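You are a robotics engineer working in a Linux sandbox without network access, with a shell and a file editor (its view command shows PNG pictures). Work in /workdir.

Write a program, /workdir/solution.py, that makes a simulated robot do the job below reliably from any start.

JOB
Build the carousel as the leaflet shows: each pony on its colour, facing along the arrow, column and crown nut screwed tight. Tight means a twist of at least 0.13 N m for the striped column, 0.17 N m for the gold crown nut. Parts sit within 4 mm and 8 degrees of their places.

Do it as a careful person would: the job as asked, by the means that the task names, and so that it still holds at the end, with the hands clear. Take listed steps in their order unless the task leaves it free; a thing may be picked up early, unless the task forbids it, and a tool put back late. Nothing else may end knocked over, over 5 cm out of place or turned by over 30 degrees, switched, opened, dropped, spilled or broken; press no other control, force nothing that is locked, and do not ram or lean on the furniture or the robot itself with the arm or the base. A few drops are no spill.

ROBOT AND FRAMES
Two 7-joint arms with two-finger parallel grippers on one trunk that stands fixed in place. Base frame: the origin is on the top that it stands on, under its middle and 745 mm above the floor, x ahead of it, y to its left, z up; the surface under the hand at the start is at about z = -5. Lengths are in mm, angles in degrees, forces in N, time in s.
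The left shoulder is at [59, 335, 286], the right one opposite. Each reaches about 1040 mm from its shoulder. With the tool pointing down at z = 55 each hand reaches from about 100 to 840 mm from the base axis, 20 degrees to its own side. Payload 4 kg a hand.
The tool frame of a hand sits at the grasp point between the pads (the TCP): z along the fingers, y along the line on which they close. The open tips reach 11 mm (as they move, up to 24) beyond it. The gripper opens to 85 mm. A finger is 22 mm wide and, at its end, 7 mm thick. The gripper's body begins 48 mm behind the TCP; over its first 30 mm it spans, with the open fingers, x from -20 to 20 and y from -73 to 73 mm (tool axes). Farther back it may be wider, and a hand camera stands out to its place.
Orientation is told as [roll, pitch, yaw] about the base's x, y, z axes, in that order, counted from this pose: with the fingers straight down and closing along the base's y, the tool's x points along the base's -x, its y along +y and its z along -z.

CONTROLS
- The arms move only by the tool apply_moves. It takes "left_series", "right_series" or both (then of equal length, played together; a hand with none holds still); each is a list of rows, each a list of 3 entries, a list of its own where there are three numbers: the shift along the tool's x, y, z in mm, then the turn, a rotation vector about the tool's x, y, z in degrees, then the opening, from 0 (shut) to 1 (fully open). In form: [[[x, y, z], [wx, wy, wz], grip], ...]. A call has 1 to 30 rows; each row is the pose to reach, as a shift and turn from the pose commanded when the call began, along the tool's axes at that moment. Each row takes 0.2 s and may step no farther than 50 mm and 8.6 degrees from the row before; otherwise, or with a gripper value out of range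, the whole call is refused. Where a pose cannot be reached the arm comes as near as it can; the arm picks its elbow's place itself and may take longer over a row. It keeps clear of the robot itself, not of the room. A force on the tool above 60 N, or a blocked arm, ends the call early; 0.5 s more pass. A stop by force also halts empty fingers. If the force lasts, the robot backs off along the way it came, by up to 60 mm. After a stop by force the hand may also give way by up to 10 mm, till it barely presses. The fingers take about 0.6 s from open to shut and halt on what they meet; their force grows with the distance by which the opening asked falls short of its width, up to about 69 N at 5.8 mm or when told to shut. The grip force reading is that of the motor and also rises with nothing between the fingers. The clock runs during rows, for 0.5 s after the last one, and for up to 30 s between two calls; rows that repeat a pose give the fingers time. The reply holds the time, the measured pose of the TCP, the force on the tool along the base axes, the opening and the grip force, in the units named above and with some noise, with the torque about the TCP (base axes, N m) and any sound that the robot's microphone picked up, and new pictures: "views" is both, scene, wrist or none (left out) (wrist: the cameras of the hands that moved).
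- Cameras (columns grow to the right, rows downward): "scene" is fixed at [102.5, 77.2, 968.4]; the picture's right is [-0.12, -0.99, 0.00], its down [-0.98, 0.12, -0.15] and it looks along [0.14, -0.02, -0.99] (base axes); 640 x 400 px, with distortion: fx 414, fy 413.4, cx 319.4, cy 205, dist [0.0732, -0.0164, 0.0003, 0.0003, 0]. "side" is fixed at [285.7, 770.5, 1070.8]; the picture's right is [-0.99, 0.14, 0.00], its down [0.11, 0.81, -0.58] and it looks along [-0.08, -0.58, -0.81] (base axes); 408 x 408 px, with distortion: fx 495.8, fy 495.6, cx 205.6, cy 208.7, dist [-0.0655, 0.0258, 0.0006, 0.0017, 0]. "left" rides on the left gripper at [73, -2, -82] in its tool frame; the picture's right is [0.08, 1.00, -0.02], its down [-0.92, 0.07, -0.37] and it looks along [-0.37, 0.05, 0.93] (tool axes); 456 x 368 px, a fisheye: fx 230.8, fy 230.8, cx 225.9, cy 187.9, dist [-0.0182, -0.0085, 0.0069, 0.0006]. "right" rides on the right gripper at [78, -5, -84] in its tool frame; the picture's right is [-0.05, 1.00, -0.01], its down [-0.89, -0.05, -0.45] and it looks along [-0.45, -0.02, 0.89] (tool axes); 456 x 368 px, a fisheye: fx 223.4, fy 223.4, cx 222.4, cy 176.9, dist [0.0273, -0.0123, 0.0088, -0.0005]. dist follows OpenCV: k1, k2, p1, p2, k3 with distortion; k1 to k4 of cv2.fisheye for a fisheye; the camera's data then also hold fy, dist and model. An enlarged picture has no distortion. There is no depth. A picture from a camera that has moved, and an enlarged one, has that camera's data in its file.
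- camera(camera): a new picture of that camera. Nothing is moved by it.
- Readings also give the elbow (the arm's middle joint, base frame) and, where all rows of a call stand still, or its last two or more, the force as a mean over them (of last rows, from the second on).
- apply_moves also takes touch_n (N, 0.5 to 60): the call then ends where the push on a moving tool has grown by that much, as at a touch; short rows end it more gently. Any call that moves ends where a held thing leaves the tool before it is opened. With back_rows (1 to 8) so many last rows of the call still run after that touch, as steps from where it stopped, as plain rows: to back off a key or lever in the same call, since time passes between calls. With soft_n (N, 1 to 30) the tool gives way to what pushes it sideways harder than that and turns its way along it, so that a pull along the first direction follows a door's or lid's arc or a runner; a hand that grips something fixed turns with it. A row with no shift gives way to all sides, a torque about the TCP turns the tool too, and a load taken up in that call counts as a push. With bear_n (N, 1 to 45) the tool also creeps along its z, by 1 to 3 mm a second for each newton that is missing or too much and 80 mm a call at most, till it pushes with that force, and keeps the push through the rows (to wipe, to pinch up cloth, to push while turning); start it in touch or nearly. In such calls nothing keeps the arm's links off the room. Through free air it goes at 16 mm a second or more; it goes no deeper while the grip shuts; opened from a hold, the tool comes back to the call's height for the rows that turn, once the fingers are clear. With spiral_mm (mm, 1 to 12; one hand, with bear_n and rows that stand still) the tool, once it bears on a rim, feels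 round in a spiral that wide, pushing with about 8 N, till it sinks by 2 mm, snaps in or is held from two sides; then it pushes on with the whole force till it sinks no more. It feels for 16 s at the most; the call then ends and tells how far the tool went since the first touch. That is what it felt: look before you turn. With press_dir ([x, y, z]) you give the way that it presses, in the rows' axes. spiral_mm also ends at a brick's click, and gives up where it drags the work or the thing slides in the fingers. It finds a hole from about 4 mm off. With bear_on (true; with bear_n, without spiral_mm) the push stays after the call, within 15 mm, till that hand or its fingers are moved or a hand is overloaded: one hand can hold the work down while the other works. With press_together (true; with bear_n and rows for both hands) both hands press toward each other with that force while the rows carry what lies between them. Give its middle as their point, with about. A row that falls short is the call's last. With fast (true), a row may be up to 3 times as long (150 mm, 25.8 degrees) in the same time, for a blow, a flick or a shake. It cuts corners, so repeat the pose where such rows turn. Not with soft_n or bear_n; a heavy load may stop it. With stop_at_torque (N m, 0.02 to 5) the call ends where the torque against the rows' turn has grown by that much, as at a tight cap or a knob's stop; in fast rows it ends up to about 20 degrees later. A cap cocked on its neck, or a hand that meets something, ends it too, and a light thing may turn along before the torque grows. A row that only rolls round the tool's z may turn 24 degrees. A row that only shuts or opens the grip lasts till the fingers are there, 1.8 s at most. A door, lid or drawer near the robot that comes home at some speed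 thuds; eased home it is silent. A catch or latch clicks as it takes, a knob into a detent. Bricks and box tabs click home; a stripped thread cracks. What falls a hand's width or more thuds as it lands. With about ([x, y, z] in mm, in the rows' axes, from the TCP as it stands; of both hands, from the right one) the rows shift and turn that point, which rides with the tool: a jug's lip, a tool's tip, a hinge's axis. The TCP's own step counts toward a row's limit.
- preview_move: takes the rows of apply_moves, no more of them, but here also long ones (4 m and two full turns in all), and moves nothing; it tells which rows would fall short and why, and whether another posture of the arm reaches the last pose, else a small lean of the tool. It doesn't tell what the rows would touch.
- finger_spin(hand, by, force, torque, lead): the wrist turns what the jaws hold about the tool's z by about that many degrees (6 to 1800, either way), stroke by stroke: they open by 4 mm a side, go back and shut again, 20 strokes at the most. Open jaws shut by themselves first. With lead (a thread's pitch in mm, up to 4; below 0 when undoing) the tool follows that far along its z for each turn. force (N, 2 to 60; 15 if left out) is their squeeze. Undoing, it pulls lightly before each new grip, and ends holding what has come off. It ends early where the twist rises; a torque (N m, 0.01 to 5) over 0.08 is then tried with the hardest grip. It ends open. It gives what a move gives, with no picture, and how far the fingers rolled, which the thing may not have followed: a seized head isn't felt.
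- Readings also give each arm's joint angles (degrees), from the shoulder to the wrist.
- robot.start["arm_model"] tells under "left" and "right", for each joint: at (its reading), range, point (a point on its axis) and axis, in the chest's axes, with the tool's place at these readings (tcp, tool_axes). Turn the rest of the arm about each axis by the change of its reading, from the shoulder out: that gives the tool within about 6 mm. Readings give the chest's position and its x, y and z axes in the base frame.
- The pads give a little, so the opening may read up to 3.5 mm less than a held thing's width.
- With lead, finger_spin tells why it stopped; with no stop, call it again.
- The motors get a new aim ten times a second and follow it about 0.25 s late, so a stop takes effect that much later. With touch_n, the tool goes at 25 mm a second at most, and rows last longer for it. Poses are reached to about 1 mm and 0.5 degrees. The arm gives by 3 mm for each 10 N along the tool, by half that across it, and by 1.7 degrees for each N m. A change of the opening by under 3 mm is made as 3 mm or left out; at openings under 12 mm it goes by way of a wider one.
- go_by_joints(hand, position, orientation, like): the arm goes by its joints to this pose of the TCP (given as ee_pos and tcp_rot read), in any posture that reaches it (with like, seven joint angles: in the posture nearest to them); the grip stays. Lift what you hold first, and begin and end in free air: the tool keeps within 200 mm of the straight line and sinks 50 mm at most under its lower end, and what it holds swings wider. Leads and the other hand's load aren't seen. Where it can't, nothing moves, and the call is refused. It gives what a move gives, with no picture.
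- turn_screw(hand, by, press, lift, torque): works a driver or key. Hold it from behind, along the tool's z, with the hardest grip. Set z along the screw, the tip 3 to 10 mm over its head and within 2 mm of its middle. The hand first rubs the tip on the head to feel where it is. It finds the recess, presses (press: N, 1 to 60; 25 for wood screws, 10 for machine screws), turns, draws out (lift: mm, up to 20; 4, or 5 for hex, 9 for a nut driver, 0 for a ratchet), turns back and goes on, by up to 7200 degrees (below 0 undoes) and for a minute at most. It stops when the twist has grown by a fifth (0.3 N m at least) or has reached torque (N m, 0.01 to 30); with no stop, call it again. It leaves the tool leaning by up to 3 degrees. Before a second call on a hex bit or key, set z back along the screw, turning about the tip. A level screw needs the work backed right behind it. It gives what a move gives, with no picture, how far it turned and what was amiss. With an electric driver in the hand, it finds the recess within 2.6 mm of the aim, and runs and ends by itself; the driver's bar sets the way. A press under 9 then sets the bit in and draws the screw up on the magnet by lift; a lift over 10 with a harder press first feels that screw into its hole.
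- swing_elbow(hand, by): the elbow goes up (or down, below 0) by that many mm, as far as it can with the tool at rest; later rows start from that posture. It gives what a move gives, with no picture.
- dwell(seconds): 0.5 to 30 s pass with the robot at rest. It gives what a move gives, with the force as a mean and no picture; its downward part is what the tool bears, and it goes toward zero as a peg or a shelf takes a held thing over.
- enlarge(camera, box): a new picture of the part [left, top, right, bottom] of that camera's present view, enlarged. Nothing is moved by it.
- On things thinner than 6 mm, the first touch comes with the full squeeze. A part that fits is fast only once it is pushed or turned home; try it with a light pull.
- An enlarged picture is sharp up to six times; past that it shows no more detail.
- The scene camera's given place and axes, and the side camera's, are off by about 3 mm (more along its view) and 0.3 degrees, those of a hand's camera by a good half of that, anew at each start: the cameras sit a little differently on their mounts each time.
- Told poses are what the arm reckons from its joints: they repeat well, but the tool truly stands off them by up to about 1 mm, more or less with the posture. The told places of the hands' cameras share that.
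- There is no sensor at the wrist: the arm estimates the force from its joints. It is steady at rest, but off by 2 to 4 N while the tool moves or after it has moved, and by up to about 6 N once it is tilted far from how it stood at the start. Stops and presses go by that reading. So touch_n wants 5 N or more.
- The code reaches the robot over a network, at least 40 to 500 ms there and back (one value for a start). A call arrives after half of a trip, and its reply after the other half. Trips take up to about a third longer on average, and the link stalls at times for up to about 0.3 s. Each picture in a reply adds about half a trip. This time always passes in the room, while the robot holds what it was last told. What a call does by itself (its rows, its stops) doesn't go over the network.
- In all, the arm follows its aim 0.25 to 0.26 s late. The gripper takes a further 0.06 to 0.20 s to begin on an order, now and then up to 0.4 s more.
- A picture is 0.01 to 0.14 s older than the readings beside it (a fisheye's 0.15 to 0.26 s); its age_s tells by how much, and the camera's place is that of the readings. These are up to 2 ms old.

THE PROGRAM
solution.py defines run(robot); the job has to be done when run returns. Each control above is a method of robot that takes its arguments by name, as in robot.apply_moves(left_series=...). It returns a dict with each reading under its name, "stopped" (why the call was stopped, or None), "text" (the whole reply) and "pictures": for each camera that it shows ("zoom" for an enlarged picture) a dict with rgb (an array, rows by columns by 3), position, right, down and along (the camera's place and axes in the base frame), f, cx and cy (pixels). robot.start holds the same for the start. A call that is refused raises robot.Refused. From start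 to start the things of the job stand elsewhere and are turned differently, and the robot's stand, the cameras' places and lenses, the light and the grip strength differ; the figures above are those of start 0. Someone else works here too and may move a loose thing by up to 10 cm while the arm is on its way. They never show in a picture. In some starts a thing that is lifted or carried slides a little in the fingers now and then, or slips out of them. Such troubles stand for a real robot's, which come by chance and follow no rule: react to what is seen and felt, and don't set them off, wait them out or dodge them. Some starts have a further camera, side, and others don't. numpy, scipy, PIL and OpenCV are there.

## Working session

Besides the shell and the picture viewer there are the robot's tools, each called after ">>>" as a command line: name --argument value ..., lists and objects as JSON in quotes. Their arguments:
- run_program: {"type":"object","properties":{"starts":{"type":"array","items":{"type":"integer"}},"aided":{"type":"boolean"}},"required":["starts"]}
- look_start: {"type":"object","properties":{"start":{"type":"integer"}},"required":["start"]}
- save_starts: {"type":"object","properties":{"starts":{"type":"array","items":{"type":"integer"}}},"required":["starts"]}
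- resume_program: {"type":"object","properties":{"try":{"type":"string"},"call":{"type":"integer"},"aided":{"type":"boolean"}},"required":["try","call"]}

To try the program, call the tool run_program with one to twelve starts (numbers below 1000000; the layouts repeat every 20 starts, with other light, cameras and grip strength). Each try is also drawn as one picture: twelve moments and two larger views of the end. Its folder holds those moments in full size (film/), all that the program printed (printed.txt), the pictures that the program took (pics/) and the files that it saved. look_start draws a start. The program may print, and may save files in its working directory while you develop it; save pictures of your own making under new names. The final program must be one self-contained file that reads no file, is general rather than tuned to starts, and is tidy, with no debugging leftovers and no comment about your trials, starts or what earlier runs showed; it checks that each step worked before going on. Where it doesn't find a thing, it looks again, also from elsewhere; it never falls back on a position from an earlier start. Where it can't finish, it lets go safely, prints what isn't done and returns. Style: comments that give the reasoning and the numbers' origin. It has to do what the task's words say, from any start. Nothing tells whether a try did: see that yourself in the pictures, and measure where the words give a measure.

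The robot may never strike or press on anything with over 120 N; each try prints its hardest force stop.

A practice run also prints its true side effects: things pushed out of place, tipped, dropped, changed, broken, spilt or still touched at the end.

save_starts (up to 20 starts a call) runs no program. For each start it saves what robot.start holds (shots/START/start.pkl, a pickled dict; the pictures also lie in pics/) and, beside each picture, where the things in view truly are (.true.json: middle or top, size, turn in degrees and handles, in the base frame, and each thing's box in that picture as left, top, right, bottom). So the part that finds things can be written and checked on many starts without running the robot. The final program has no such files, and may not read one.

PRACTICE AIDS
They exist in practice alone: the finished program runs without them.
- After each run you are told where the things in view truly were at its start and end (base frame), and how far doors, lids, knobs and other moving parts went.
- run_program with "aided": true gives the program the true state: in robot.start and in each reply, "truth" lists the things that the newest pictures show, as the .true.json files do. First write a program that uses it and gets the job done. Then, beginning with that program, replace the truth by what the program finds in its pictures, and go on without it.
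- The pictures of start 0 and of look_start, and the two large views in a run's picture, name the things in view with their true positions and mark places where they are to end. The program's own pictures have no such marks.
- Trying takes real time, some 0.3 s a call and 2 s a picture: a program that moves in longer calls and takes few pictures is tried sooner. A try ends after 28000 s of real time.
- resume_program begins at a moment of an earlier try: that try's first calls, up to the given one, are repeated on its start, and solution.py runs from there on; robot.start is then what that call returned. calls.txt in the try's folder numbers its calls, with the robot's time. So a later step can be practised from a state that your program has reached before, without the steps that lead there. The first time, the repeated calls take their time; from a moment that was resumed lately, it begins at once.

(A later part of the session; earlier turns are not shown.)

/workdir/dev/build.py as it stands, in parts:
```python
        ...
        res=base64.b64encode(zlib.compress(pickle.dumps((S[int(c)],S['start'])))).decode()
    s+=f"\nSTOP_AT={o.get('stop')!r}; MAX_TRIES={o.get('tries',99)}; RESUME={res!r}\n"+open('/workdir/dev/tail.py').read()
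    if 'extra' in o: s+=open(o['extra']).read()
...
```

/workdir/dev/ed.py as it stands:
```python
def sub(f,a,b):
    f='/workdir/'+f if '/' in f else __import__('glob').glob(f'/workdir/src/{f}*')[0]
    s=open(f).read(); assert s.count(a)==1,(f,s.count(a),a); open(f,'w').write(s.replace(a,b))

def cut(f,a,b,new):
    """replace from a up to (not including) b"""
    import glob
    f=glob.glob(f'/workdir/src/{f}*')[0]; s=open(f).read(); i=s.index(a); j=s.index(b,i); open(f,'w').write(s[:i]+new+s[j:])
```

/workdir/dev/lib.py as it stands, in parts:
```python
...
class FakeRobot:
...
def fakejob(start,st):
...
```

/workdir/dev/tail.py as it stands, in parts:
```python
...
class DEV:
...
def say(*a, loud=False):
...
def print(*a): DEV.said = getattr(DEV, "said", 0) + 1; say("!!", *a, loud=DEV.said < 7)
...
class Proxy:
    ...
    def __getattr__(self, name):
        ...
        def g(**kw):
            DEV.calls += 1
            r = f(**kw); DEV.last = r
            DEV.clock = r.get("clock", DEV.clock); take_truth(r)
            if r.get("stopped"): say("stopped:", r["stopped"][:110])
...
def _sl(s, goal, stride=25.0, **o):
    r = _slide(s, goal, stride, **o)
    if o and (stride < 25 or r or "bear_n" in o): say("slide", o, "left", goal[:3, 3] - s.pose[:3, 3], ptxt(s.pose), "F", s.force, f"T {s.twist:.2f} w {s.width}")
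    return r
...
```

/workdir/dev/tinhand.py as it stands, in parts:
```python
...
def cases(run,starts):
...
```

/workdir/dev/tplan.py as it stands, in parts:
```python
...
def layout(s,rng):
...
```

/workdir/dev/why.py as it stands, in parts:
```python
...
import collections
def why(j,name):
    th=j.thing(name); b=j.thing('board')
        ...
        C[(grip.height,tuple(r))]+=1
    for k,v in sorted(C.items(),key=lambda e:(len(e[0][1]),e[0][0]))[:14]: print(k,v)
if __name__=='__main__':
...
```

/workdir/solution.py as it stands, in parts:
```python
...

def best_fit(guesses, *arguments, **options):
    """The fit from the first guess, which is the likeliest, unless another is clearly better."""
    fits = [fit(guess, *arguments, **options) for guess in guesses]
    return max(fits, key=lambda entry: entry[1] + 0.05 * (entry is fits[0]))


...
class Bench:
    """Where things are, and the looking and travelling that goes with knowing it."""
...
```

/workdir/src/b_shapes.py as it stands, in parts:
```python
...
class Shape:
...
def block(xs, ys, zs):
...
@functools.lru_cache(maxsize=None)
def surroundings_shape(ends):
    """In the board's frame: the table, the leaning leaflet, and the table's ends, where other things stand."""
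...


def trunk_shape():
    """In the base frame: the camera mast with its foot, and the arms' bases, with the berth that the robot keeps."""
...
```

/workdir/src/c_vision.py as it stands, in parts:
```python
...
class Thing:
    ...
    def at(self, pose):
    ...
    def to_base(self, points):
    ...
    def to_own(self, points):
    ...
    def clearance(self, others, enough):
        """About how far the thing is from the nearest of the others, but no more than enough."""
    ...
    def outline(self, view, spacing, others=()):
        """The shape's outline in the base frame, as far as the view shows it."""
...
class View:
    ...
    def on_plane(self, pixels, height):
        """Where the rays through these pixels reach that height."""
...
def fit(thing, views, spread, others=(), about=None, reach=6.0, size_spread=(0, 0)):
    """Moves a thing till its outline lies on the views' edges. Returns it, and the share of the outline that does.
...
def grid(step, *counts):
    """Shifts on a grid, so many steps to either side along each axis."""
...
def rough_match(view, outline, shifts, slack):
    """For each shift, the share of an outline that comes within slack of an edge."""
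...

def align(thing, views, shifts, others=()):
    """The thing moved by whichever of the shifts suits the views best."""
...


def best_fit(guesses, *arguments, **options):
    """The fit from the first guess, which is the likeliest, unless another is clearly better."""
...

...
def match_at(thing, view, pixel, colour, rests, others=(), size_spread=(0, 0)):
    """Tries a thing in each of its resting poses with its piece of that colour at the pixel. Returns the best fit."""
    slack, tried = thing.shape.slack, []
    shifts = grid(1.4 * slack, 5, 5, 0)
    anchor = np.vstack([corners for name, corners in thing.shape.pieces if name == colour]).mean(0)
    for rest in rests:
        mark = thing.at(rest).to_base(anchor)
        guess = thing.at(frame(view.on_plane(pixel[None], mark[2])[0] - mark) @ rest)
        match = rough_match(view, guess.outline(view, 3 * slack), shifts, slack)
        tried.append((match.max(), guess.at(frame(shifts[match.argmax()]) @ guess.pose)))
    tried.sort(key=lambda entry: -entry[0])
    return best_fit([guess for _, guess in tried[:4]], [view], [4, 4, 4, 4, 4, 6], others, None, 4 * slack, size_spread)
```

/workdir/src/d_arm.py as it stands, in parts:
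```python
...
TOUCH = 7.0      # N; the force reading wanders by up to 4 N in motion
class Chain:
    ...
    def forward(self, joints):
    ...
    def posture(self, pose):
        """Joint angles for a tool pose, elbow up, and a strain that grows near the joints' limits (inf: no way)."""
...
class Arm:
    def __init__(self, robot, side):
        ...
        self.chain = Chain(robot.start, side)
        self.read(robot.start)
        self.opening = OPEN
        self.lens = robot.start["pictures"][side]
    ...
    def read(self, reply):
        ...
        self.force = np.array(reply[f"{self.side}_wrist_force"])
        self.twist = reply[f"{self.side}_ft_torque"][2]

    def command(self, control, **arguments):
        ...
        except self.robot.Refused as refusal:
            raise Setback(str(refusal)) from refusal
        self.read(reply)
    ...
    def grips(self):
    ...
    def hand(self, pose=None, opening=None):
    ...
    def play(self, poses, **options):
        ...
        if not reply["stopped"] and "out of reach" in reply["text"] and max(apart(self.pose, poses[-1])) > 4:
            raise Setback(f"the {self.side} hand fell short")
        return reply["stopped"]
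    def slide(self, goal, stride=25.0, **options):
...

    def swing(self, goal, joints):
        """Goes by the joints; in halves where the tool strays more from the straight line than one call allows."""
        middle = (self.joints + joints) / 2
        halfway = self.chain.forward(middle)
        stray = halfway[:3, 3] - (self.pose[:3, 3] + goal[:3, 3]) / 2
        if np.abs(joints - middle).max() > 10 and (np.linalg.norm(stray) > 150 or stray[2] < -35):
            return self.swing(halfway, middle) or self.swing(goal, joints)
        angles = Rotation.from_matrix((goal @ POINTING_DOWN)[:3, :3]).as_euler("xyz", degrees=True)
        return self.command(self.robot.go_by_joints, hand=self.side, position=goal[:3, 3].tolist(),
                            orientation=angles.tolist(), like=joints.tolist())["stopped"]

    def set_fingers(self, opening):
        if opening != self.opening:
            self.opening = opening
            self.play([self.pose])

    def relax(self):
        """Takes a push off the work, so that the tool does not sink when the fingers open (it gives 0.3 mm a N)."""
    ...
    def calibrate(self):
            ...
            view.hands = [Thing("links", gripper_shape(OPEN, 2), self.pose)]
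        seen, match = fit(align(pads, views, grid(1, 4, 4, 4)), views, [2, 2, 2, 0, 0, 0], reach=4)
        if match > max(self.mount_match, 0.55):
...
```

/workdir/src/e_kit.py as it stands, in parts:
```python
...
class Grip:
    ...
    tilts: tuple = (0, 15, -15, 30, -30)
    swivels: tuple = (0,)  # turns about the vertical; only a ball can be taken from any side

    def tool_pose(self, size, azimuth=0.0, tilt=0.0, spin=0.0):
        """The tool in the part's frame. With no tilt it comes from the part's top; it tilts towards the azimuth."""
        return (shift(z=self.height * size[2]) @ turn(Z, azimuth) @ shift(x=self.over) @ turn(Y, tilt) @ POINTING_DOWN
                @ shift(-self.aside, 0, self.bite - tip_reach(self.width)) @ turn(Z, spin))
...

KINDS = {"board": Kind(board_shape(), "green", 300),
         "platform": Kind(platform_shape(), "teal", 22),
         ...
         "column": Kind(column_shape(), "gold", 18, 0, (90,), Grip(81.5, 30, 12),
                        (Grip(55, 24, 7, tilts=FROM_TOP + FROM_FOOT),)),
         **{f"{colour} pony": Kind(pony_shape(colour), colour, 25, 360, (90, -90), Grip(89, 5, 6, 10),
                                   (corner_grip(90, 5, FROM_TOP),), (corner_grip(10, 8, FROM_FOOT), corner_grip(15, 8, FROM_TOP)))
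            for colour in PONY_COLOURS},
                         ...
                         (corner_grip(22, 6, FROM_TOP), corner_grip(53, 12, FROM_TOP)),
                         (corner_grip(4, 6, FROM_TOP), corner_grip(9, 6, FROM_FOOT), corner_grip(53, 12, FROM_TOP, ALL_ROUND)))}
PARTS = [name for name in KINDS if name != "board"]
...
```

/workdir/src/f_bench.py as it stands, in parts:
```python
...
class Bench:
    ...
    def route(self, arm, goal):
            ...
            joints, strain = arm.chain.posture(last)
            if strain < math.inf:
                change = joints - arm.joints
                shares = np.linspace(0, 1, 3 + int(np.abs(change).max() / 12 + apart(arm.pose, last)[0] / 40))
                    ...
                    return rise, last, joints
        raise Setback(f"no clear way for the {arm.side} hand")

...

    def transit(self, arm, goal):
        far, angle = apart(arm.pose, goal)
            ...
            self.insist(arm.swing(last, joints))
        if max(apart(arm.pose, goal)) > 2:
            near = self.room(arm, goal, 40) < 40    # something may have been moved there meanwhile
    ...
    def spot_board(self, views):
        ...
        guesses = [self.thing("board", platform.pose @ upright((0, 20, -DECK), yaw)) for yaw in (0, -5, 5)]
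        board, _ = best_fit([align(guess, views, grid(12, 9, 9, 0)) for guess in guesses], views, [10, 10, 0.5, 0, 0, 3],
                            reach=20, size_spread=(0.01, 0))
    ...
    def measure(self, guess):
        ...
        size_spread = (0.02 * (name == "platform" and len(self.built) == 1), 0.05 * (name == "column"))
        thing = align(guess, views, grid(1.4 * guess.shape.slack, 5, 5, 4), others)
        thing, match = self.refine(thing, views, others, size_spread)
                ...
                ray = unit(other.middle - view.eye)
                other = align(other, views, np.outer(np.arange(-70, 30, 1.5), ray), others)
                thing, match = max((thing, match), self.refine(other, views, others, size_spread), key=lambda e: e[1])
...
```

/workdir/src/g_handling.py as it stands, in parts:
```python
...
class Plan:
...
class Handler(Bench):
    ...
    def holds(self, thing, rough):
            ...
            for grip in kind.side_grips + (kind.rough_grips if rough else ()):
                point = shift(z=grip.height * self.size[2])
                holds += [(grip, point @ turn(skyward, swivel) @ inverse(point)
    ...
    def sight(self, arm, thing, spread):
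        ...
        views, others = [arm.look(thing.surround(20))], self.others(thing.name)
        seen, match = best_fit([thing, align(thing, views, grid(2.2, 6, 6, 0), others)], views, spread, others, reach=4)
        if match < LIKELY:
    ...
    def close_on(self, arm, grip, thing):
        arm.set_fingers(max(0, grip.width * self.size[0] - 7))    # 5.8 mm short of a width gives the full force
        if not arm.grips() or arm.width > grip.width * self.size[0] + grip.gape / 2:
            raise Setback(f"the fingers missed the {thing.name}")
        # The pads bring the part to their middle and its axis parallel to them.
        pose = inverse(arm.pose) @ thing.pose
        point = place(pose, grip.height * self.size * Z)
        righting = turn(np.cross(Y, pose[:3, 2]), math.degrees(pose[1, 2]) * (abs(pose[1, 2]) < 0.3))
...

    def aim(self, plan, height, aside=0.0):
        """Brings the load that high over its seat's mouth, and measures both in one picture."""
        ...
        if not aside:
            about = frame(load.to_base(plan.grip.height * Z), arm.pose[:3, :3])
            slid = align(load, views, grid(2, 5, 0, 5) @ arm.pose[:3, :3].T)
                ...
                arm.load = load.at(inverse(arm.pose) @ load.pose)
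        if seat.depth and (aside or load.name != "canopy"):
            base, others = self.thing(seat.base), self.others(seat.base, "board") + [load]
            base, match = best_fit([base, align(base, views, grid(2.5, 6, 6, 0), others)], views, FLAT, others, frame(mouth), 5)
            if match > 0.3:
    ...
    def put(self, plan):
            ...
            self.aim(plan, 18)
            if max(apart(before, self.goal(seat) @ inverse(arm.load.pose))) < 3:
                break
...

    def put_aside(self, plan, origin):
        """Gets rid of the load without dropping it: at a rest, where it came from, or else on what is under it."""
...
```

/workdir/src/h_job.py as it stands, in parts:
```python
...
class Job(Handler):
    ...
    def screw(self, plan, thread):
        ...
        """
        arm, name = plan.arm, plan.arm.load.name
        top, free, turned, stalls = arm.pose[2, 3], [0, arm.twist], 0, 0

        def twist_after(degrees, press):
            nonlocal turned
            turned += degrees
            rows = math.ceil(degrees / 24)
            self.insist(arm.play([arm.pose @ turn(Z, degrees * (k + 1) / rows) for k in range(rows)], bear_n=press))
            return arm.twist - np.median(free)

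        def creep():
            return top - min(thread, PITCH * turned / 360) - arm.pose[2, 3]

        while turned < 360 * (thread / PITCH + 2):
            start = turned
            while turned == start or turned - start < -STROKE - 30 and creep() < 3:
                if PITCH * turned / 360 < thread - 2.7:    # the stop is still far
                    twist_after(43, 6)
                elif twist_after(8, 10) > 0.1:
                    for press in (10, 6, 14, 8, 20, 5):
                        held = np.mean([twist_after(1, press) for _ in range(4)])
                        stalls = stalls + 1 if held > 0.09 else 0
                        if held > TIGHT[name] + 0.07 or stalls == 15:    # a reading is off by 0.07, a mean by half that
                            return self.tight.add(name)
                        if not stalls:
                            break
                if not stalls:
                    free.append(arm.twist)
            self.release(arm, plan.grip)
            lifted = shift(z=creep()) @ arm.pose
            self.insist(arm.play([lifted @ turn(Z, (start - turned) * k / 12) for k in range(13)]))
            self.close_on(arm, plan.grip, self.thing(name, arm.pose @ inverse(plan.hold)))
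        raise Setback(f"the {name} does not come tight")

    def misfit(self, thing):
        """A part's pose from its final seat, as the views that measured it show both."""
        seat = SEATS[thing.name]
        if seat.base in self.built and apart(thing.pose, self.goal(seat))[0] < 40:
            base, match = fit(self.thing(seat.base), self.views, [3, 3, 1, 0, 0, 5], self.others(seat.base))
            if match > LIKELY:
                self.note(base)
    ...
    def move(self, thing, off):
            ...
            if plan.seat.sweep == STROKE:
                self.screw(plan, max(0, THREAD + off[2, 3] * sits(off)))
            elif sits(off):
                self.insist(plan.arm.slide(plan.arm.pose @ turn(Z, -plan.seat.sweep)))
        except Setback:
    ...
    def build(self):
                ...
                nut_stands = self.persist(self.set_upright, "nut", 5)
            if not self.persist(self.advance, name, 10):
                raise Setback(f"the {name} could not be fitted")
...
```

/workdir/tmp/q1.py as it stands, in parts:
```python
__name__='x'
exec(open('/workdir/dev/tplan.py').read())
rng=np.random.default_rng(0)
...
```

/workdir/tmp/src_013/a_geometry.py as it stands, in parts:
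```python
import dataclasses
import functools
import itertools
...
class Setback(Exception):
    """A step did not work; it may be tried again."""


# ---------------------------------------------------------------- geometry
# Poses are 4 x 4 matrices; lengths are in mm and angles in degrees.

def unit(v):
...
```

View /workdir/tmp/m.png

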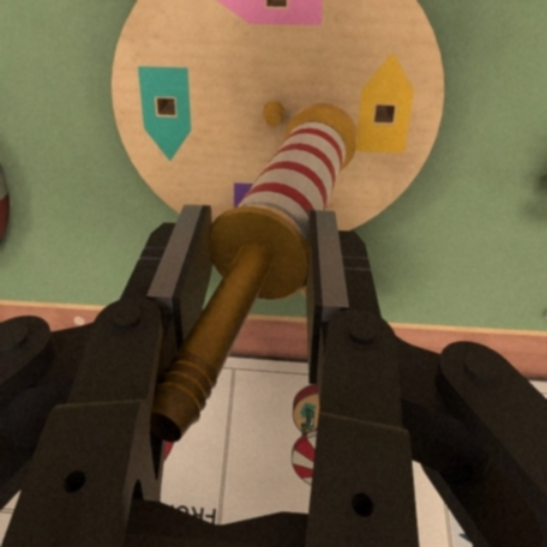

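```bash
cd /workdir && sed -n 530,537p runs/016_start3/calls.txt | cut -c1-330; sed -n 74,80p runs/016_start19/calls.txt | cut -c1-330; cat > tmp/q4.py <<'E'
exec(open('/workdir/dev/lib.py').read())
def P(p,yaw,ln,sg):
    return frame(p)@turn(Z,yaw+180)@turn(Y,sg*(180-ln))@POINTING_DOWN
for s,side,a,b in ((3,0,((311,136,258),24.2,162.5),((284,25,258),-139.8,110)),(19,1,((96,-103,106),51.3,172.4),((342,-106,106),120.7,122))):
    j=Job(FakeRobot(s)); arm=j.arms[side]
    for sa,sb in itertools.product((1,-1),(1,-1)):
        A,B=P(*a,sa),P(*b,sb); (qa,ca),(qb,cb)=arm.chain.posture(A),arm.chain.posture(B)
        if cb==math.inf: continue
        F=[arm.chain.forward(qa+t*(qb-qa)) for t in np.linspace(0,1,9)]
        print(s,sa,sb,qa.round(),qb.round(),'z',[round(f[2,3]) for f in F],'stray',max(round(np.linalg.norm(f[:3,3]-between(A,B,t)[:3,3])) for f,t in zip(F,np.linspace(0,1,9))),'trunk',[round(arm.hand(f,20).clearance([j.trunk],99)) for f in F])
E
python3 tmp/q4.py
```

```text
530 888.7 s apply_moves
531 889.7 s apply_moves
532 891.2 s apply_moves
533 893.9 s apply_moves
534 895.6 s apply_moves
535 897.2 s go_by_joints
536 898.4 s apply_moves
537 899.8 s apply_moves
74 154.2 s apply_moves
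75 155.4 s apply_moves
76 157.6 s apply_moves
77 159.0 s apply_moves
78 161.2 s apply_moves
79 163.3 s apply_moves
80 173.4 s apply_moves
3 1 1 [ 54.   1.   0. 118.  20.  59. -89.] [ 15.  39.  -0. 102. -50.  94. 150.] z [258, 234, 217, 209, 208, 214, 225, 240, 258] stray 98 trunk [99, 99, 99, 99, 99, 99, 99, 99, 99]
3 1 -1 [ 54.   1.   0. 118.  20.  59. -89.] [ 81.  43. -15.  96.  51. 105.  26.] z [258, 251, 248, 248, 249, 252, 255, 258, 260] stray 31 trunk [99, 99, 95, 89, 87, 88, 89, 73, 47]
3 -1 1 [ 25.  12.   0. 105. -14.  75. -44.] [ 15.  39.  -0. 102. -50.  94. 150.] z [258, 250, 246, 243, 244, 246, 249, 253, 258] stray 30 trunk [99, 99, 99, 99, 99, 99, 99, 99, 99]
3 -1 -1 [ 25.  12.   0. 105. -14.  75. -44.] [ 81.  43. -15.  96.  51. 105.  26.] z [258, 241, 232, 228, 229, 234, 242, 251, 260] stray 81 trunk [99, 99, 99, 99, 99, 99, 99, 75, 47]
19 1 1 [148.  33.  87. 147. -58.  37.  36.] [ -0.  48.  -0. 113. -51.  69. 163.] z [99, 83, 68, 54, 46, 45, 54, 74, 106] stray 75 trunk [16, 14, 20, 42, 71, 95, 97, 99, 99]
19 1 -1 [148.  33.  87. 147. -58.  37.  36.] [ 72.  51.  -0. 101.  41.  78.  21.] z [99, 87, 82, 85, 93, 101, 106, 107, 106] stray 87 trunk [16, 24, 19, 26, 21, 34, 50, 75, 99]
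19 -1 1 [ 77.  16.  -0. 136.  -6.  35. -20.] [ -0.  48.  -0. 113. -51.  69. 163.] z [106, 100, 96, 94, 94, 95, 98, 102, 106] stray 55 trunk [21, 26, 32, 41, 49, 70, 94, 99, 99]
19 -1 -1 [ 77.  16.  -0. 136.  -6.  35. -20.] [ 72.  51.  -0. 101.  41.  78.  21.] z [106, 100, 96, 93, 92, 92, 95, 100, 106] stray 27 trunk [21, 21, 25, 27, 48, 69, 82, 98, 99]
```

```bash
cd /workdir && cp -r src tmp/src_016 && cat > tmp/e1.py <<'E'
exec(open('/workdir/dev/ed.py').read())
# vision: align over several guesses
cut('c_','def align(','def best_fit','''def align(guesses, views, shifts, others=(), count=1):
    """The guesses that suit the views best, each moved by the best of the shifts."""
    tried = []
    for guess in guesses:
        slack = guess.shape.slack
        spacing = slack * (2 if len(guesses) == 1 else 3)
        match = sum(rough_match(view, guess.outline(view, spacing, others), shifts, slack) for view in views)
        tried.append((match.max(), guess.at(frame(shifts[match.argmax()]) @ guess.pose)))
    return [guess for _, guess in sorted(tried, key=lambda entry: -entry[0])[:count]]


''')
s=open('/workdir/src/c_vision.py').read()
s=s[:s.index('    slack, tried = thing.shape.slack, []\n    shifts = grid(1.4')]+'''    anchor = np.vstack([corners for name, corners in thing.shape.pieces if name == colour]).mean(0)
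    slack, guesses = thing.shape.slack, []
    for rest in rests:
        mark = thing.at(rest).to_base(anchor)
        guesses.append(thing.at(frame(view.on_plane(pixel[None], mark[2])[0] - mark) @ rest))
    guesses = align(guesses, [view], grid(1.4 * slack, 5, 5, 0), count=4)
    return best_fit(guesses, [view], [4, 4, 4, 4, 4, 6], others, None, 4 * slack, size_spread)
'''
open('/workdir/src/c_vision.py','w').write(s)
sub('d_','fit(align(pads, views, grid(1, 4, 4, 4)), views','best_fit(align([pads], views, grid(1, 4, 4, 4)), views')
sub('f_','''best_fit([align(guess, views, grid(12, 9, 9, 0)) for guess in guesses], views,''','''best_fit(align(guesses, views, grid(12, 9, 9, 0), count=3), views,''')
sub('f_','thing = align(guess, views, grid(1.4 * guess.shape.slack, 5, 5, 4), others)','thing, = align([guess], views, grid(1.4 * guess.shape.slack, 5, 5, 4), others)')
sub('f_','other = align(other, views,','other, = align([other], views,')
sub('g_','[thing, align(thing, views, grid(2.2, 6, 6, 0), others)]','[thing, *align([thing], views, grid(2.2, 6, 6, 0), others)]')
sub('g_','[base, align(base, views, grid(2.5, 6, 6, 0), others)]','[base, *align([base], views, grid(2.5, 6, 6, 0), others)]')

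# arm: swing in halves when refused
cut('d_','    def swing(','    def set_fingers','''    def swing(self, goal, joints):
        """Goes by the joints; in halves where the robot finds no way in one piece."""
        middle = (self.joints + joints) / 2
        halfway = self.chain.forward(middle)
        stray = halfway[:3, 3] - (self.pose[:3, 3] + goal[:3, 3]) / 2
        short = np.abs(joints - middle).max() < 10
        if short or np.linalg.norm(stray) < 150 and stray[2] > -35:    # one call may stray 200 mm, and sink 50
            angles = Rotation.from_matrix((goal @ POINTING_DOWN)[:3, :3]).as_euler("xyz", degrees=True)
            try:
                return self.command(self.robot.go_by_joints, hand=self.side, position=goal[:3, 3].tolist(),
                                    orientation=angles.tolist(), like=joints.tolist())["stopped"]
            except NoWay:
                if short:
                    raise
        return self.swing(halfway, middle) or self.swing(goal, joints)

''')
sub('d_','raise Setback(str(refusal)) from refusal','raise NoWay(str(refusal)) from refusal')
sub('d_','raise Setback(f"the {self.side} hand fell short")','raise NoWay(f"the {self.side} hand fell short")')
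sub('a_','''    """A step did not work; it may be tried again."""
''','''    """A step did not work; it may be tried again."""


class NoWay(Setback):
    """A hand cannot get there from where it is."""
''')
sub('f_','raise Setback(f"no clear way for','raise NoWay(f"no clear way for')
cut('f_','    def transit(','        if max(apart(arm.pose, goal)) > 2:','''    def clear_line(self, arm, start, end):
        return all(self.room(arm, between(start, end, share), 5) >= 5 for share in np.linspace(0.1, 0.9, 7))

    def step_out(self, arm):
        """Draws a hand out of a corner, halfway to the open air over the work."""
        for rise in range(0, 300, 30):
            start = shift(z=rise) @ arm.pose
            end = between(start, frame((380, 0, 300), start[:3, :3]), 0.5)
            if self.clear_line(arm, start, end):
                self.insist(arm.slide(start) or arm.slide(end))
                return

    def swing_over(self, arm, goal):
        for _ in range(4):    # the swing is only known exactly from where it starts
            rise, last, joints = self.route(arm, goal)
            if rise < 2:
                break
            self.insist(arm.slide(shift(z=rise) @ arm.pose))
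        self.insist(arm.swing(last, joints))

    def transit(self, arm, goal):
        far, angle = apart(arm.pose, goal)
        if far > 160 or angle > 25 or far + angle > 12 and not self.clear_line(arm, arm.pose, goal):
            if far > 130 and arm.hand().clearance([self.trunk], 40) < 40:
                self.step_out(arm)
            for retreats in (2, 1, 0):
                try:
                    self.swing_over(arm, goal)
                    break
                except NoWay:
                    if not retreats:
                        raise
                with contextlib.suppress(NoWay):
                    self.step_out(arm)
''')
sub('f_','''            if far > 130 and arm.hand().clearance([self.trunk], 40) < 40:
                self.step_out(arm)
            for retreats in (2, 1, 0):
                try:
                    self.swing_over(arm, goal)
                    break
                except NoWay:
                    if not retreats:
                        raise
                with contextlib.suppress(NoWay):
                    self.step_out(arm)
''','''            for attempt in range(3):
                if attempt or far > 130 and arm.hand().clearance([self.trunk], 40) < 40:
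                    self.step_out(arm)
                try:
                    self.swing_over(arm, goal)
                    break
                except NoWay:
                    if attempt == 2:
                        raise
''')
sub('f_','''                self.insist(arm.slide(start) or arm.slide(end))
                return
''','''                with contextlib.suppress(NoWay):    # part of the way helps too
                    self.insist(arm.slide(start) or arm.slide(end))
                return
''')
sub('a_','import dataclasses\n','import contextlib\nimport dataclasses\n')
sub('f_','''            if strain < math.inf:
                change''','''            if strain < math.inf and (rise < 80 or arm.chain.posture(shift(z=rise) @ arm.pose)[1] < math.inf):
                change''')

# handling
sub('g_','''        arm.set_fingers(max(0, grip.width * self.size[0] - 7))    # 5.8 mm short of a width gives the full force
        if not arm.grips() or arm.width > grip.width * self.size[0] + grip.gape / 2:
''','''        arm.set_fingers(0)
        if not arm.grips() or not -7 < arm.width - grip.width * self.size[0] < grip.gape / 2:
''')
cut('g_','''            about = frame(load.to_base(plan.grip.height * Z)''','''        if seat.depth and (aside''','''            load = self.check_load(plan, views)
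''')
sub('g_','''    def aim(self''','''    def check_load(self, plan, views):
        """Measures how the load hangs in the fingers: it may have slid in them, or swung round."""
        arm = plan.arm
        load = arm.load.at(arm.pose @ arm.load.pose)
        about = frame(load.to_base(plan.grip.height * Z), arm.pose[:3, :3])
        for rolls, pitches in (([0], [0]), (range(-15, 16, 5), range(-42, 43, 6))):
            guesses = [load.at(about @ turn(X, roll) @ turn(Y, pitch) @ inverse(about) @ load.pose)
                       for roll in rolls for pitch in pitches]
            guesses = [load, *align(guesses, views, grid(2, 4, 0, 3) @ arm.pose[:3, :3].T, count=5)]
            seen, match = best_fit(guesses, views, [1, 0.3, 1, 1 + max(rolls) / 5, 6, 6], (), about, 5)
            if match > LIKELY:
                arm.load = seen.at(inverse(arm.pose) @ seen.pose)
                return seen
        return load

    def aim(self''')
cut('g_','''            if max(apart(before''','    def put_aside','''            if seat.sweep == STROKE and lean(plan.hold @ arm.load.pose) > 8:
                raise Setback(f"the {name} hangs too crooked to be screwed in")
            if max(apart(before, self.goal(seat) @ inverse(arm.load.pose))) < 3:
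                break
        home = self.goal(seat) @ inverse(arm.load.pose)
        if not (self.start_thread if seat.sweep == STROKE else self.lower)(plan, home):
            raise Setback(f"the {name} does not go down")

    def peck(self, arm, aim, level):
        """Lets the load down from above a level till it is borne; tells how far above the aim that is."""
        if arm.pose[2, 3] < aim[2, 3] + level + 6:
            arm.slide(shift(z=aim[2, 3] + level + 5 - arm.pose[2, 3]) @ arm.pose)
        if not (arm.settle(shift(z=level + 3) @ aim) or arm.slide(shift(z=-14) @ aim, 1, touch_n=TOUCH)):
            raise Setback(f"nothing bears the {arm.load.name}")
        return arm.pose[2, 3] - aim[2, 3]

    def lower(self, plan, home):
        """Pecks for the seat's mouth in rings round the aim, and afresh at a step inside it."""
        way, depth = entry(plan.grip, plan.seat), plan.seat.depth
        offsets, level = list(PECKS), depth * self.size[2]
        clear = level
        while offsets:
            aim = frame(offsets.pop(0)) @ home
            height = self.peck(plan.arm, aim, clear)
            if height < (depth - way + min(way / 2, 4) if way else 10):
                return True
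            if height < level - 5:
                home, level, offsets = aim, height, list(PECKS)
            elif height > level + 8:
                break
            clear = height
        return False

    def start_thread(self, plan, home):
        """A thread's mouth is too shallow to be told from its rim by sight, so the pecks are compared."""
        queue, felt, rim = list(range(len(PECKS))), {}, plan.seat.depth
        while queue:
            number = queue.pop(0)
            felt[number] = self.peck(plan.arm, frame(PECKS[number]) @ home, rim)
            rim = max(felt.values())
            if felt[number] < rim - 2:
                return felt[number] > rim - 7
            queue = [earlier for earlier in felt if felt[earlier] < rim - 2][:1] + queue
        return False

''')
E
python3 tmp/e1.py && sed -n '/def put(/,/def peck/p' src/g_handling.py
```

```text
    def put(self, plan):
        """Carries the load to its seat and lets it down till it is borne."""
        arm, seat, name = plan.arm, plan.seat, plan.arm.load.name
        self.insist(arm.slide(shift(z=25) @ arm.pose, 6))
        if name == "canopy":    # it hides all that is under it
            self.aim(plan, 20, 105)
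        for _ in range(3):
            before = self.goal(seat) @ inverse(arm.load.pose)
            self.aim(plan, 18)
            if seat.sweep == STROKE and lean(plan.hold @ arm.load.pose) > 8:
                raise Setback(f"the {name} hangs too crooked to be screwed in")
            if max(apart(before, self.goal(seat) @ inverse(arm.load.pose))) < 3:
                break
        home = self.goal(seat) @ inverse(arm.load.pose)
        if not (self.start_thread if seat.sweep == STROKE else self.lower)(plan, home):
            raise Setback(f"the {name} does not go down")

    def peck(self, arm, aim, level):
```

```bash
cd /workdir && cat > tmp/e2.py <<'E'
exec(open('/workdir/dev/ed.py').read())
sub('g_','''        queue, felt, rim = list(range(len(PECKS))), {}, plan.seat.depth
''','''        queue, felt = list(range(len(PECKS))), {}
''')
sub('g_','frame(PECKS[number]) @ home, rim)','frame(PECKS[number]) @ home, min(felt.values(), default=0) + plan.seat.depth)')
sub('d_','''        self.read(robot.start)
''','''        self.twists = []    # all readings of the torque about the vertical
        self.read(robot.start)
''')
sub('d_','self.twist = reply[f"{self.side}_ft_torque"][2]','self.twists.append(reply[f"{self.side}_ft_torque"][2])')
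sub('dev/tail.py','s.twist:','s.twists[-1]:')
cut('h_','        arm, name = plan.arm, plan.arm.load.name\n        top','    def misfit','''        arm, name = plan.arm, plan.arm.load.name
        top, free, turned, stalls = arm.pose[2, 3], arm.twists[-6:], 0, 0

        def pivot():
            return frame(place(arm.pose @ arm.load.pose, plan.hold[:3, 3]))

        def twist_after(degrees, press):
            nonlocal turned
            turned += degrees
            angles = np.linspace(0, -degrees, 1 + math.ceil(degrees / 8))[1:]
            self.insist(arm.play([pivot() @ turn(Z, angle) @ inverse(pivot()) @ arm.pose for angle in angles], bear_n=press))
            return arm.twists[-1] - np.median(free)

        def creep():
            return top - min(thread, PITCH * turned / 360) - arm.pose[2, 3]

        while turned < 360 * (thread / PITCH + 2):
            start = turned
            while turned == start or turned - start < -STROKE - 30 and creep() < 3:
                if PITCH * turned / 360 < thread - 2.7:    # the stop is still far
                    twist_after(43, 6)
                elif twist_after(8, 10) > 0.1:
                    for press in (10, 6, 14, 8, 20, 5):
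                        held = np.mean([twist_after(1, press) for _ in range(4)])
                        stalls = stalls + 1 if held > 0.09 else 0
                        if held > TIGHT[name] + 0.07:    # a reading is off by 0.07, this mean by half that
                            return
                        if stalls == 15:
                            return print(f"the {name} is at its stop, but the pads slip before its twist is proved")
                        if not stalls:
                            break
                if not stalls:
                    free.append(arm.twists[-1])
            level = shift(z=creep()) @ pivot() @ turn(Z, heading(arm.pose) + 180) @ POINTING_DOWN
            self.release(arm, plan.grip)
            self.insist(arm.slide(level) or arm.play([arm.pose @ turn(Z, (start - turned) * k / 12) for k in range(1, 13)]))
            self.close_on(arm, plan.grip, self.thing(name, arm.pose @ inverse(plan.hold)))
        raise Setback(f"the {name} does not come tight")

''')
sub('h_','''                self.screw(plan, max(0, THREAD + off[2, 3] * sits(off)))
''','''                self.screw(plan, max(0, THREAD + off[2, 3] * sits(off)))
                self.tight.add(thing.name)
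''')
sub('h_','''            if not self.persist(self.advance, name, 10):''','''            if name == "pennant":    # the nut may have turned the platform and the canopy by different amounts
                self.persist(lambda part: self.measure(self.thing(part)), "platform", 1)
            if not self.persist(self.advance, name, 10):''')
cut('b_','def surroundings_shape','def trunk_shape','''def surroundings_shape(wary):
    """In the board's frame: the table, the leaning leaflet, and the table's ends, where other things stand.

    Where there is no other way, the ends are left out and a finger may brush the leaflet, which stands loose.
    """
    edge = 175 if wary else 190
    pieces = [block((-700, 700), (-600, 500), (-60, -5.7)),
              block((-380, 380), (edge, 400), [-5]) + block((-380, 380), (edge + 120, 400), [275]),
              block((-700, -430), (-150, 400), (0, 215)), block((410, 700), (-400, 400), (0, 215)),
              block((365, 410), (-90, 150), (-5, 25)), block((-430, 410), (200, 400), [-5]) + block((-430, 410), (320, 400), [275])]
    return Shape([("wood", piece) for piece in pieces[:None if wary else 2]])


''')
sub('b_','''block((-380, 380), (edge, 400), [-5]) + block((-380, 380), (edge + 120, 400), [275]),''','''block((-520, 520), (edge, 400), [-5]) + block((-520, 520), (edge + 120, 400), [275]),''')
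sub('b_',''', block((-430, 410), (200, 400), [-5]) + block((-430, 410), (320, 400), [275])]''',']')
sub('e_','''(Grip(55, 24, 7, tilts=FROM_TOP + FROM_FOOT),)),''','''(Grip(55, 24, 7, 12, tilts=FROM_TOP + FROM_FOOT),),
                        (Grip(12, 30, 7, 7, tilts=FROM_FOOT), Grip(30, 24, 7, 7, tilts=FROM_FOOT),
                         Grip(98, 9.4, 7, 7, tilts=FROM_TOP), Grip(120, 9.4, 7, 7, tilts=FROM_TOP))),''')
sub('e_','''corner_grip(53, 12, FROM_TOP, ALL_ROUND)))}''','''corner_grip(53, 12, FROM_TOP, ALL_ROUND),
                          corner_grip(29.5, 59, (70, 90), (90, 270))))}''')
E
python3 tmp/e2.py && cat > dev/tdrop.py <<'E'
# tdrop.py SEED name reps : random lying poses, is there a plan chain?
__name__='x'
exec(open('/workdir/dev/tplan.py').read())
exec(open('/workdir/dev/why.py').read().split('\n',1)[1])
rng=np.random.default_rng(int(sys.argv[1])); name=sys.argv[2].replace('_',' '); bad=0; n=0; steps=[]
while n<int(sys.argv[3]):
    s=rng.integers(20); j=layout(s,rng)
    for m in SEATS:
        if m==name: break
        j.poses[m]=j.goal(SEATS[m])@shift(z=-THREAD*(m in TIGHT)); j.built.append(m)
    b=j.thing('board'); a=b.to_own(j.thing(name).middle); c=a+rng.uniform(0,1)*(np.array([0,-20,0])-a)+rng.normal(0,50,3)
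    if len(sys.argv)>4: c=np.array([-220,90,0])+rng.normal(0,65,3)
    R=upright((0,0,0),rng.uniform(0,360))@turn(X,rng.choice(KINDS[name].tilts)); th=j.thing(name,R); P=frame(b.to_base(c)-th.middle)@R
    P[2,3]+=b.pose[2,3]-5.7-j.thing(name,P).to_base(th.shape.corners)[:,2].min()
    if j.thing(name,shift(z=.3)@P).clearance([b],1)<0: P[2,3]+=5.7
    if j.thing(name,shift(z=.3)@P).clearance(j.others(name)+[b],1)<0: continue
    n+=1; j.poses[name]=P; k=0
    while True:
        th=j.thing(name); p=j.choose(th,inverse(j.goal(SEATS[name]))@th.pose)
        if p is None and j.wary: j.wary=False; continue
        if p is None or k>4: bad+=1; print('layout',s,'step',k,end=' '); why(j,name,3); break
        j.poses[name]=j.goal(p.seat); k+=1
        if p.seat.base!='board': steps.append(k); break
print(name,'bad',bad,'of',n,np.bincount(steps))
E
sed -i 's/def why(j,name):/def why(j,name,top=14):/; s/\[:14\]: print/[:top]: print/; s/; print(len(H),.holds.)//' dev/why.py
(time python3 dev/tdrop.py 1 pennant 60 init) > tmp/o1 2>&1 & (python3 dev/tdrop.py 1 purple_pony 40;python3 dev/tdrop.py 1 column 30) > tmp/o2 2>&1; wait; cat tmp/o1 tmp/o2 | tr '\n' ' ' | sed 's/layout/\nlayout/g; s/  */ /g' | cut -c1-330
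```

```text
layout 17 step 0 ends on board [[-108. -9. 3.] [ -93. 52. 6.] [-127. 38. 5.]] world [372. 75. 9.] (9, ('body:canopy',)) 2 (53, ('body:surr',)) 4 (53, ('body:canopy',)) 17 pennant bad 1 of 60 [ 0 56 3] real	0m45.066s user	0m44.666s sys	0m0.108s 
layout 14 step 0 ends on board [[-282. -103. 5.] [-176. -97. 5.] [-238. -131. 5.]] world [226. 183. 8.] (10, ('fing:board',)) 4 (15, ('fing:board',)) 13 (90, ('fing:board',)) 4 
layout 12 step 0 ends on board [[-254. -39. 6.] [-185. -114. 6.] [-248. -90. 6.]] world [260. 147. 7.] (10, ('fing:board',)) 2 (15, ('fing:board',)) 12 (10, ('fing:board', 'body:yellow pony')) 6 
layout 12 step 0 ends on board [[-245. -99. 6.] [-204. -7. 6.] [-201. -74. 6.]] world [284. 150. 7.] (10, ('fing:board',)) 4 (15, ('fing:board',)) 5 (15, ('fing:board', 'body:pink pony')) 3 
layout 9 step 0 ends on board [[-191. -16. 6.] [ -92. -46. 6.] [-160. -57. 6.]] world [252. 195. 3.] (10, ('fing:board',)) 3 (15, ('fing:board',)) 9 (90, ('body:column',)) 2 
layout 4 step 0 ends on board [[ -46. -90. 5.] [ -29. -196. 5.] [ -69. -137. 5.]] world [157. -51. 8.] (10, ('fing:platform',)) 3 (15, ('fing:platform',)) 4 (90, ('body:trunk',)) 3 
layout 11 step 0 ends on board [[-223. -73. 6.] [-219. 30. 6.] [-191. -33. 6.]] world [235. 293. 4.] (10, ('body:pink pony',)) 1 (15, ('body:yellow pony',)) 2 (90, ('body:surr',)) 2 purple pony bad 6 of 40 [ 0 0 15 18 1] column bad 0 of 30 [ 0 0 22 8] 
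```

```bash
cd /workdir && grep -n "\.height" src/*.py dev/*.py | cut -c1-170 && cat > tmp/e3.py <<'E'
exec(open('/workdir/dev/ed.py').read())
sub('e_','''    swivels: tuple = (0,)  # turns about the vertical; only a ball can be taken from any side
''','''    swivels: tuple = (0,)  # turns about the vertical, for a part that lies
    ahead: float = 0.0     # how far the point lies off the axis, along the part's x

    @property
    def point(self):
        return np.array([self.ahead, 0, self.height])
''')
sub('e_','shift(z=self.height * size[2]) @ turn(Z, azimuth)','frame(self.point * size) @ turn(Z, azimuth)')
sub('g_','point = shift(z=grip.height * self.size[2])','point = frame(grip.point * self.size)')
sub('g_','place(pose, grip.height * self.size * Z)','place(pose, grip.point * self.size)')
sub('g_','load.to_base(plan.grip.height * Z)','load.to_base(plan.grip.point)')
sub('e_','''(corner_grip(90, 5, FROM_TOP),), (corner_grip(10, 8, FROM_FOOT), corner_grip(15, 8, FROM_TOP)))''','''(corner_grip(90, 5, FROM_TOP),), PONY_FETCHES)''')
sub('e_','''KINDS = {"board"''','''# A lying pony can be fetched by its foot, from tail to chest, from hoof to head and from hoof to rump.
PONY_FETCHES = (corner_grip(4, 8, FROM_FOOT), corner_grip(15, 8, FROM_TOP + FROM_FOOT),
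                *[Grip(height, width, 3.5, 9, tilts=(90, 70, 110), swivels=(swivel,), ahead=ahead)
                  for ahead, height, width, swivel in ((-4, 52, 51, 0), (21, 57, 49, 90), (-18, 47, 30, 90))])
KINDS = {"board"''')
E
python3 tmp/e3.py; python3 dev/tdrop.py 1 purple_pony 40 > tmp/o2 2>&1 & 
cat > tmp/q5.py <<'E'
__name__='x'
exec(open('/workdir/dev/tinhand.py').read())
for s,k,th,v,p,t in cases(16,[6,7]):
    j=fakejob(s,p['state']); arm=j.arms[p['side']=='right']; arm.pose=p['tool']; arm.load=th.at(inverse(arm.pose)@th.pose)
    t0=time.time(); r=j.check_load(Plan(arm,KINDS[th.name].top_grip,None,None),[v]); print(s,k,th.name,t['tilt'],round(lean(r.pose),1),(r.middle-t['centre']).round(1),round(time.time()-t0,1))
E
python3 tmp/q5.py; wait; cat tmp/o2 | tr '\n' ' ' | sed 's/layout/\nlayout/g; s/  */ /g' | cut -c1-330
```

```text
src/e_kit.py:19:        return (shift(z=self.height * size[2]) @ turn(Z, azimuth) @ shift(x=self.over) @ turn(Y, tilt) @ POINTING_DOWN
src/g_handling.py:29:    return min(seat.depth, 6) if grip.over and grip.height < 30 else seat.depth
src/g_handling.py:49:                point = shift(z=grip.height * self.size[2])
src/g_handling.py:157:        point = place(pose, grip.height * self.size * Z)
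src/g_handling.py:165:        above = (thing.shape.high[2] - grip.height) * stands(thing)
src/g_handling.py:183:        about = frame(load.to_base(plan.grip.height * Z), arm.pose[:3, :3])
dev/tail.py:96:traced(Handler, "plan", after=lambda s, r, th, seats, *a: r and f"{r.arm.side} h{r.grip.height} tool {ptxt(th.pose @ r.hold)} to {r.seat.base} tool {ptxt(s
dev/tplan.py:38:            out.append(f'{n[:3]}:{p.arm.side[0]}{180-lean(th.pose@p.hold):.0f}>{p.seat.base[:2]}{"_" if lean(g)>30 else ""}'+(f'({t2-t1:.0f}s)' if t2-t1>2
dev/why.py:15:        C[(grip.height,tuple(r))]+=1
6 62 nut 19 18.3 [ 0.3  0.3 -2.3] 0.0
6 65 nut 22 22.6 [ 1.2  0.1 -3.8] 0.0
6 96 column 15 14.9 [ 0.9 -0.2 -0.2] 0.5
7 41 nut 0 1.5 [-0.7  0.3 -2.6] 0.0
7 73 column 1 0.6 [ 0.1 -0.8 -0.5] 0.1
7 225 teal pony 0 0.4 [ 0.2  0.9 -3.5] 0.1
7 263 purple pony 0 0.2 [-0.7  0.  -2.3] 0.0
7 295 pink pony 1 0.3 [-0.3 -0.2 -2.8] 0.0
7 327 yellow pony 0 0.2 [-0.3 -0.4 -2.2] 0.0
7 330 yellow pony 0 0.1 [-0.2 -0.2 -2. ] 0.0
7 367 canopy 0 0.3 [-0.2 -0.9 -0.4] 0.2
7 399 nut 1 0.3 [ 6.6 -4.  -8. ] 0.0
7 550 pennant 1 3.8 [0.7 0.9 0.9] 0.0

layout 12 step 0 ends on board [[-254. -39. 6.] [-185. -114. 6.] [-248. -90. 6.]] world [260. 147. 7.] (4, ('fing:board',)) 2 (15, ('fing:board',)) 8 (47, ('fing:board',)) 4 purple pony bad 1 of 40 [ 0 0 15 23 1] 
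```

```bash
cd /workdir && cat > tmp/e4.py <<'E'
exec(open('/workdir/dev/ed.py').read())
sub('c_','def best_fit(guesses, *arguments, **options):','def best_fit(guesses, *arguments, lead=0.05, **options):')
sub('c_','entry[1] + 0.05 * (entry is fits[0])','entry[1] + lead * (entry is fits[0])')
sub('g_','1 + max(rolls) / 5, 6, 6], (), about, 5)','1 + max(rolls) / 5, 6, 6], (), about, 5, lead=0.12)')
sub('dev/tail.py','''            r = f(**kw); DEV.last = r
''','''            try: r = f(**kw)
            except self.Refused as e:
                DEV.calls -= 1; say("REFUSED", name, str(e)[:150], {k: np.round(v) for k, v in kw.items() if k in ("position", "orientation", "like")}, "hand" in kw and np.round(DEV.last[kw["hand"] + "_joint angles"])); raise
            DEV.last = r
''')
E
python3 tmp/e4.py; cat > dev/x_drop.py <<'E'

# test of the recovery code: the program itself lets parts go on their way
_rng = np.random.default_rng(); _names = ["column", "teal pony", "purple pony", "pink pony", "yellow pony", "canopy", "canopy", "nut", "pennant"]
DROPS = set(_rng.choice(_names, 2, replace=False))
_travel = Bench.travel
def _tr(s, arm, goal):
    if arm.load and arm.load.name in DROPS and (arm.load.name != "nut" or "canopy" in s.built):
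        DROPS.discard(arm.load.name); share = _rng.uniform(0, 1)
        mid = frame(between(arm.pose, goal, share)[:3, 3], arm.pose[:3, :3]); mid[2, 3] = max(arm.pose[2, 3], goal[2, 3])
        while s.room(arm, mid, 15) < 15: mid[2, 3] += 15
        _travel(s, arm, mid); say("TESTDROP", arm.load.name, share, loud=True)
        for w in (arm.width + 5, 0):
            r = s.robot.apply_moves(**{arm.side + "_series": [[[0, 0, 0], [0, 0, 0], w / 85]] * 3})
        arm.play([arm.pose])
    _travel(s, arm, goal)
Bench.travel = _tr
E
python3 dev/build.py tries=7 extra=dev/x_drop.py; python3 -m pyflakes solution.py 2>/dev/null | head
```

```text
1705 lines
```

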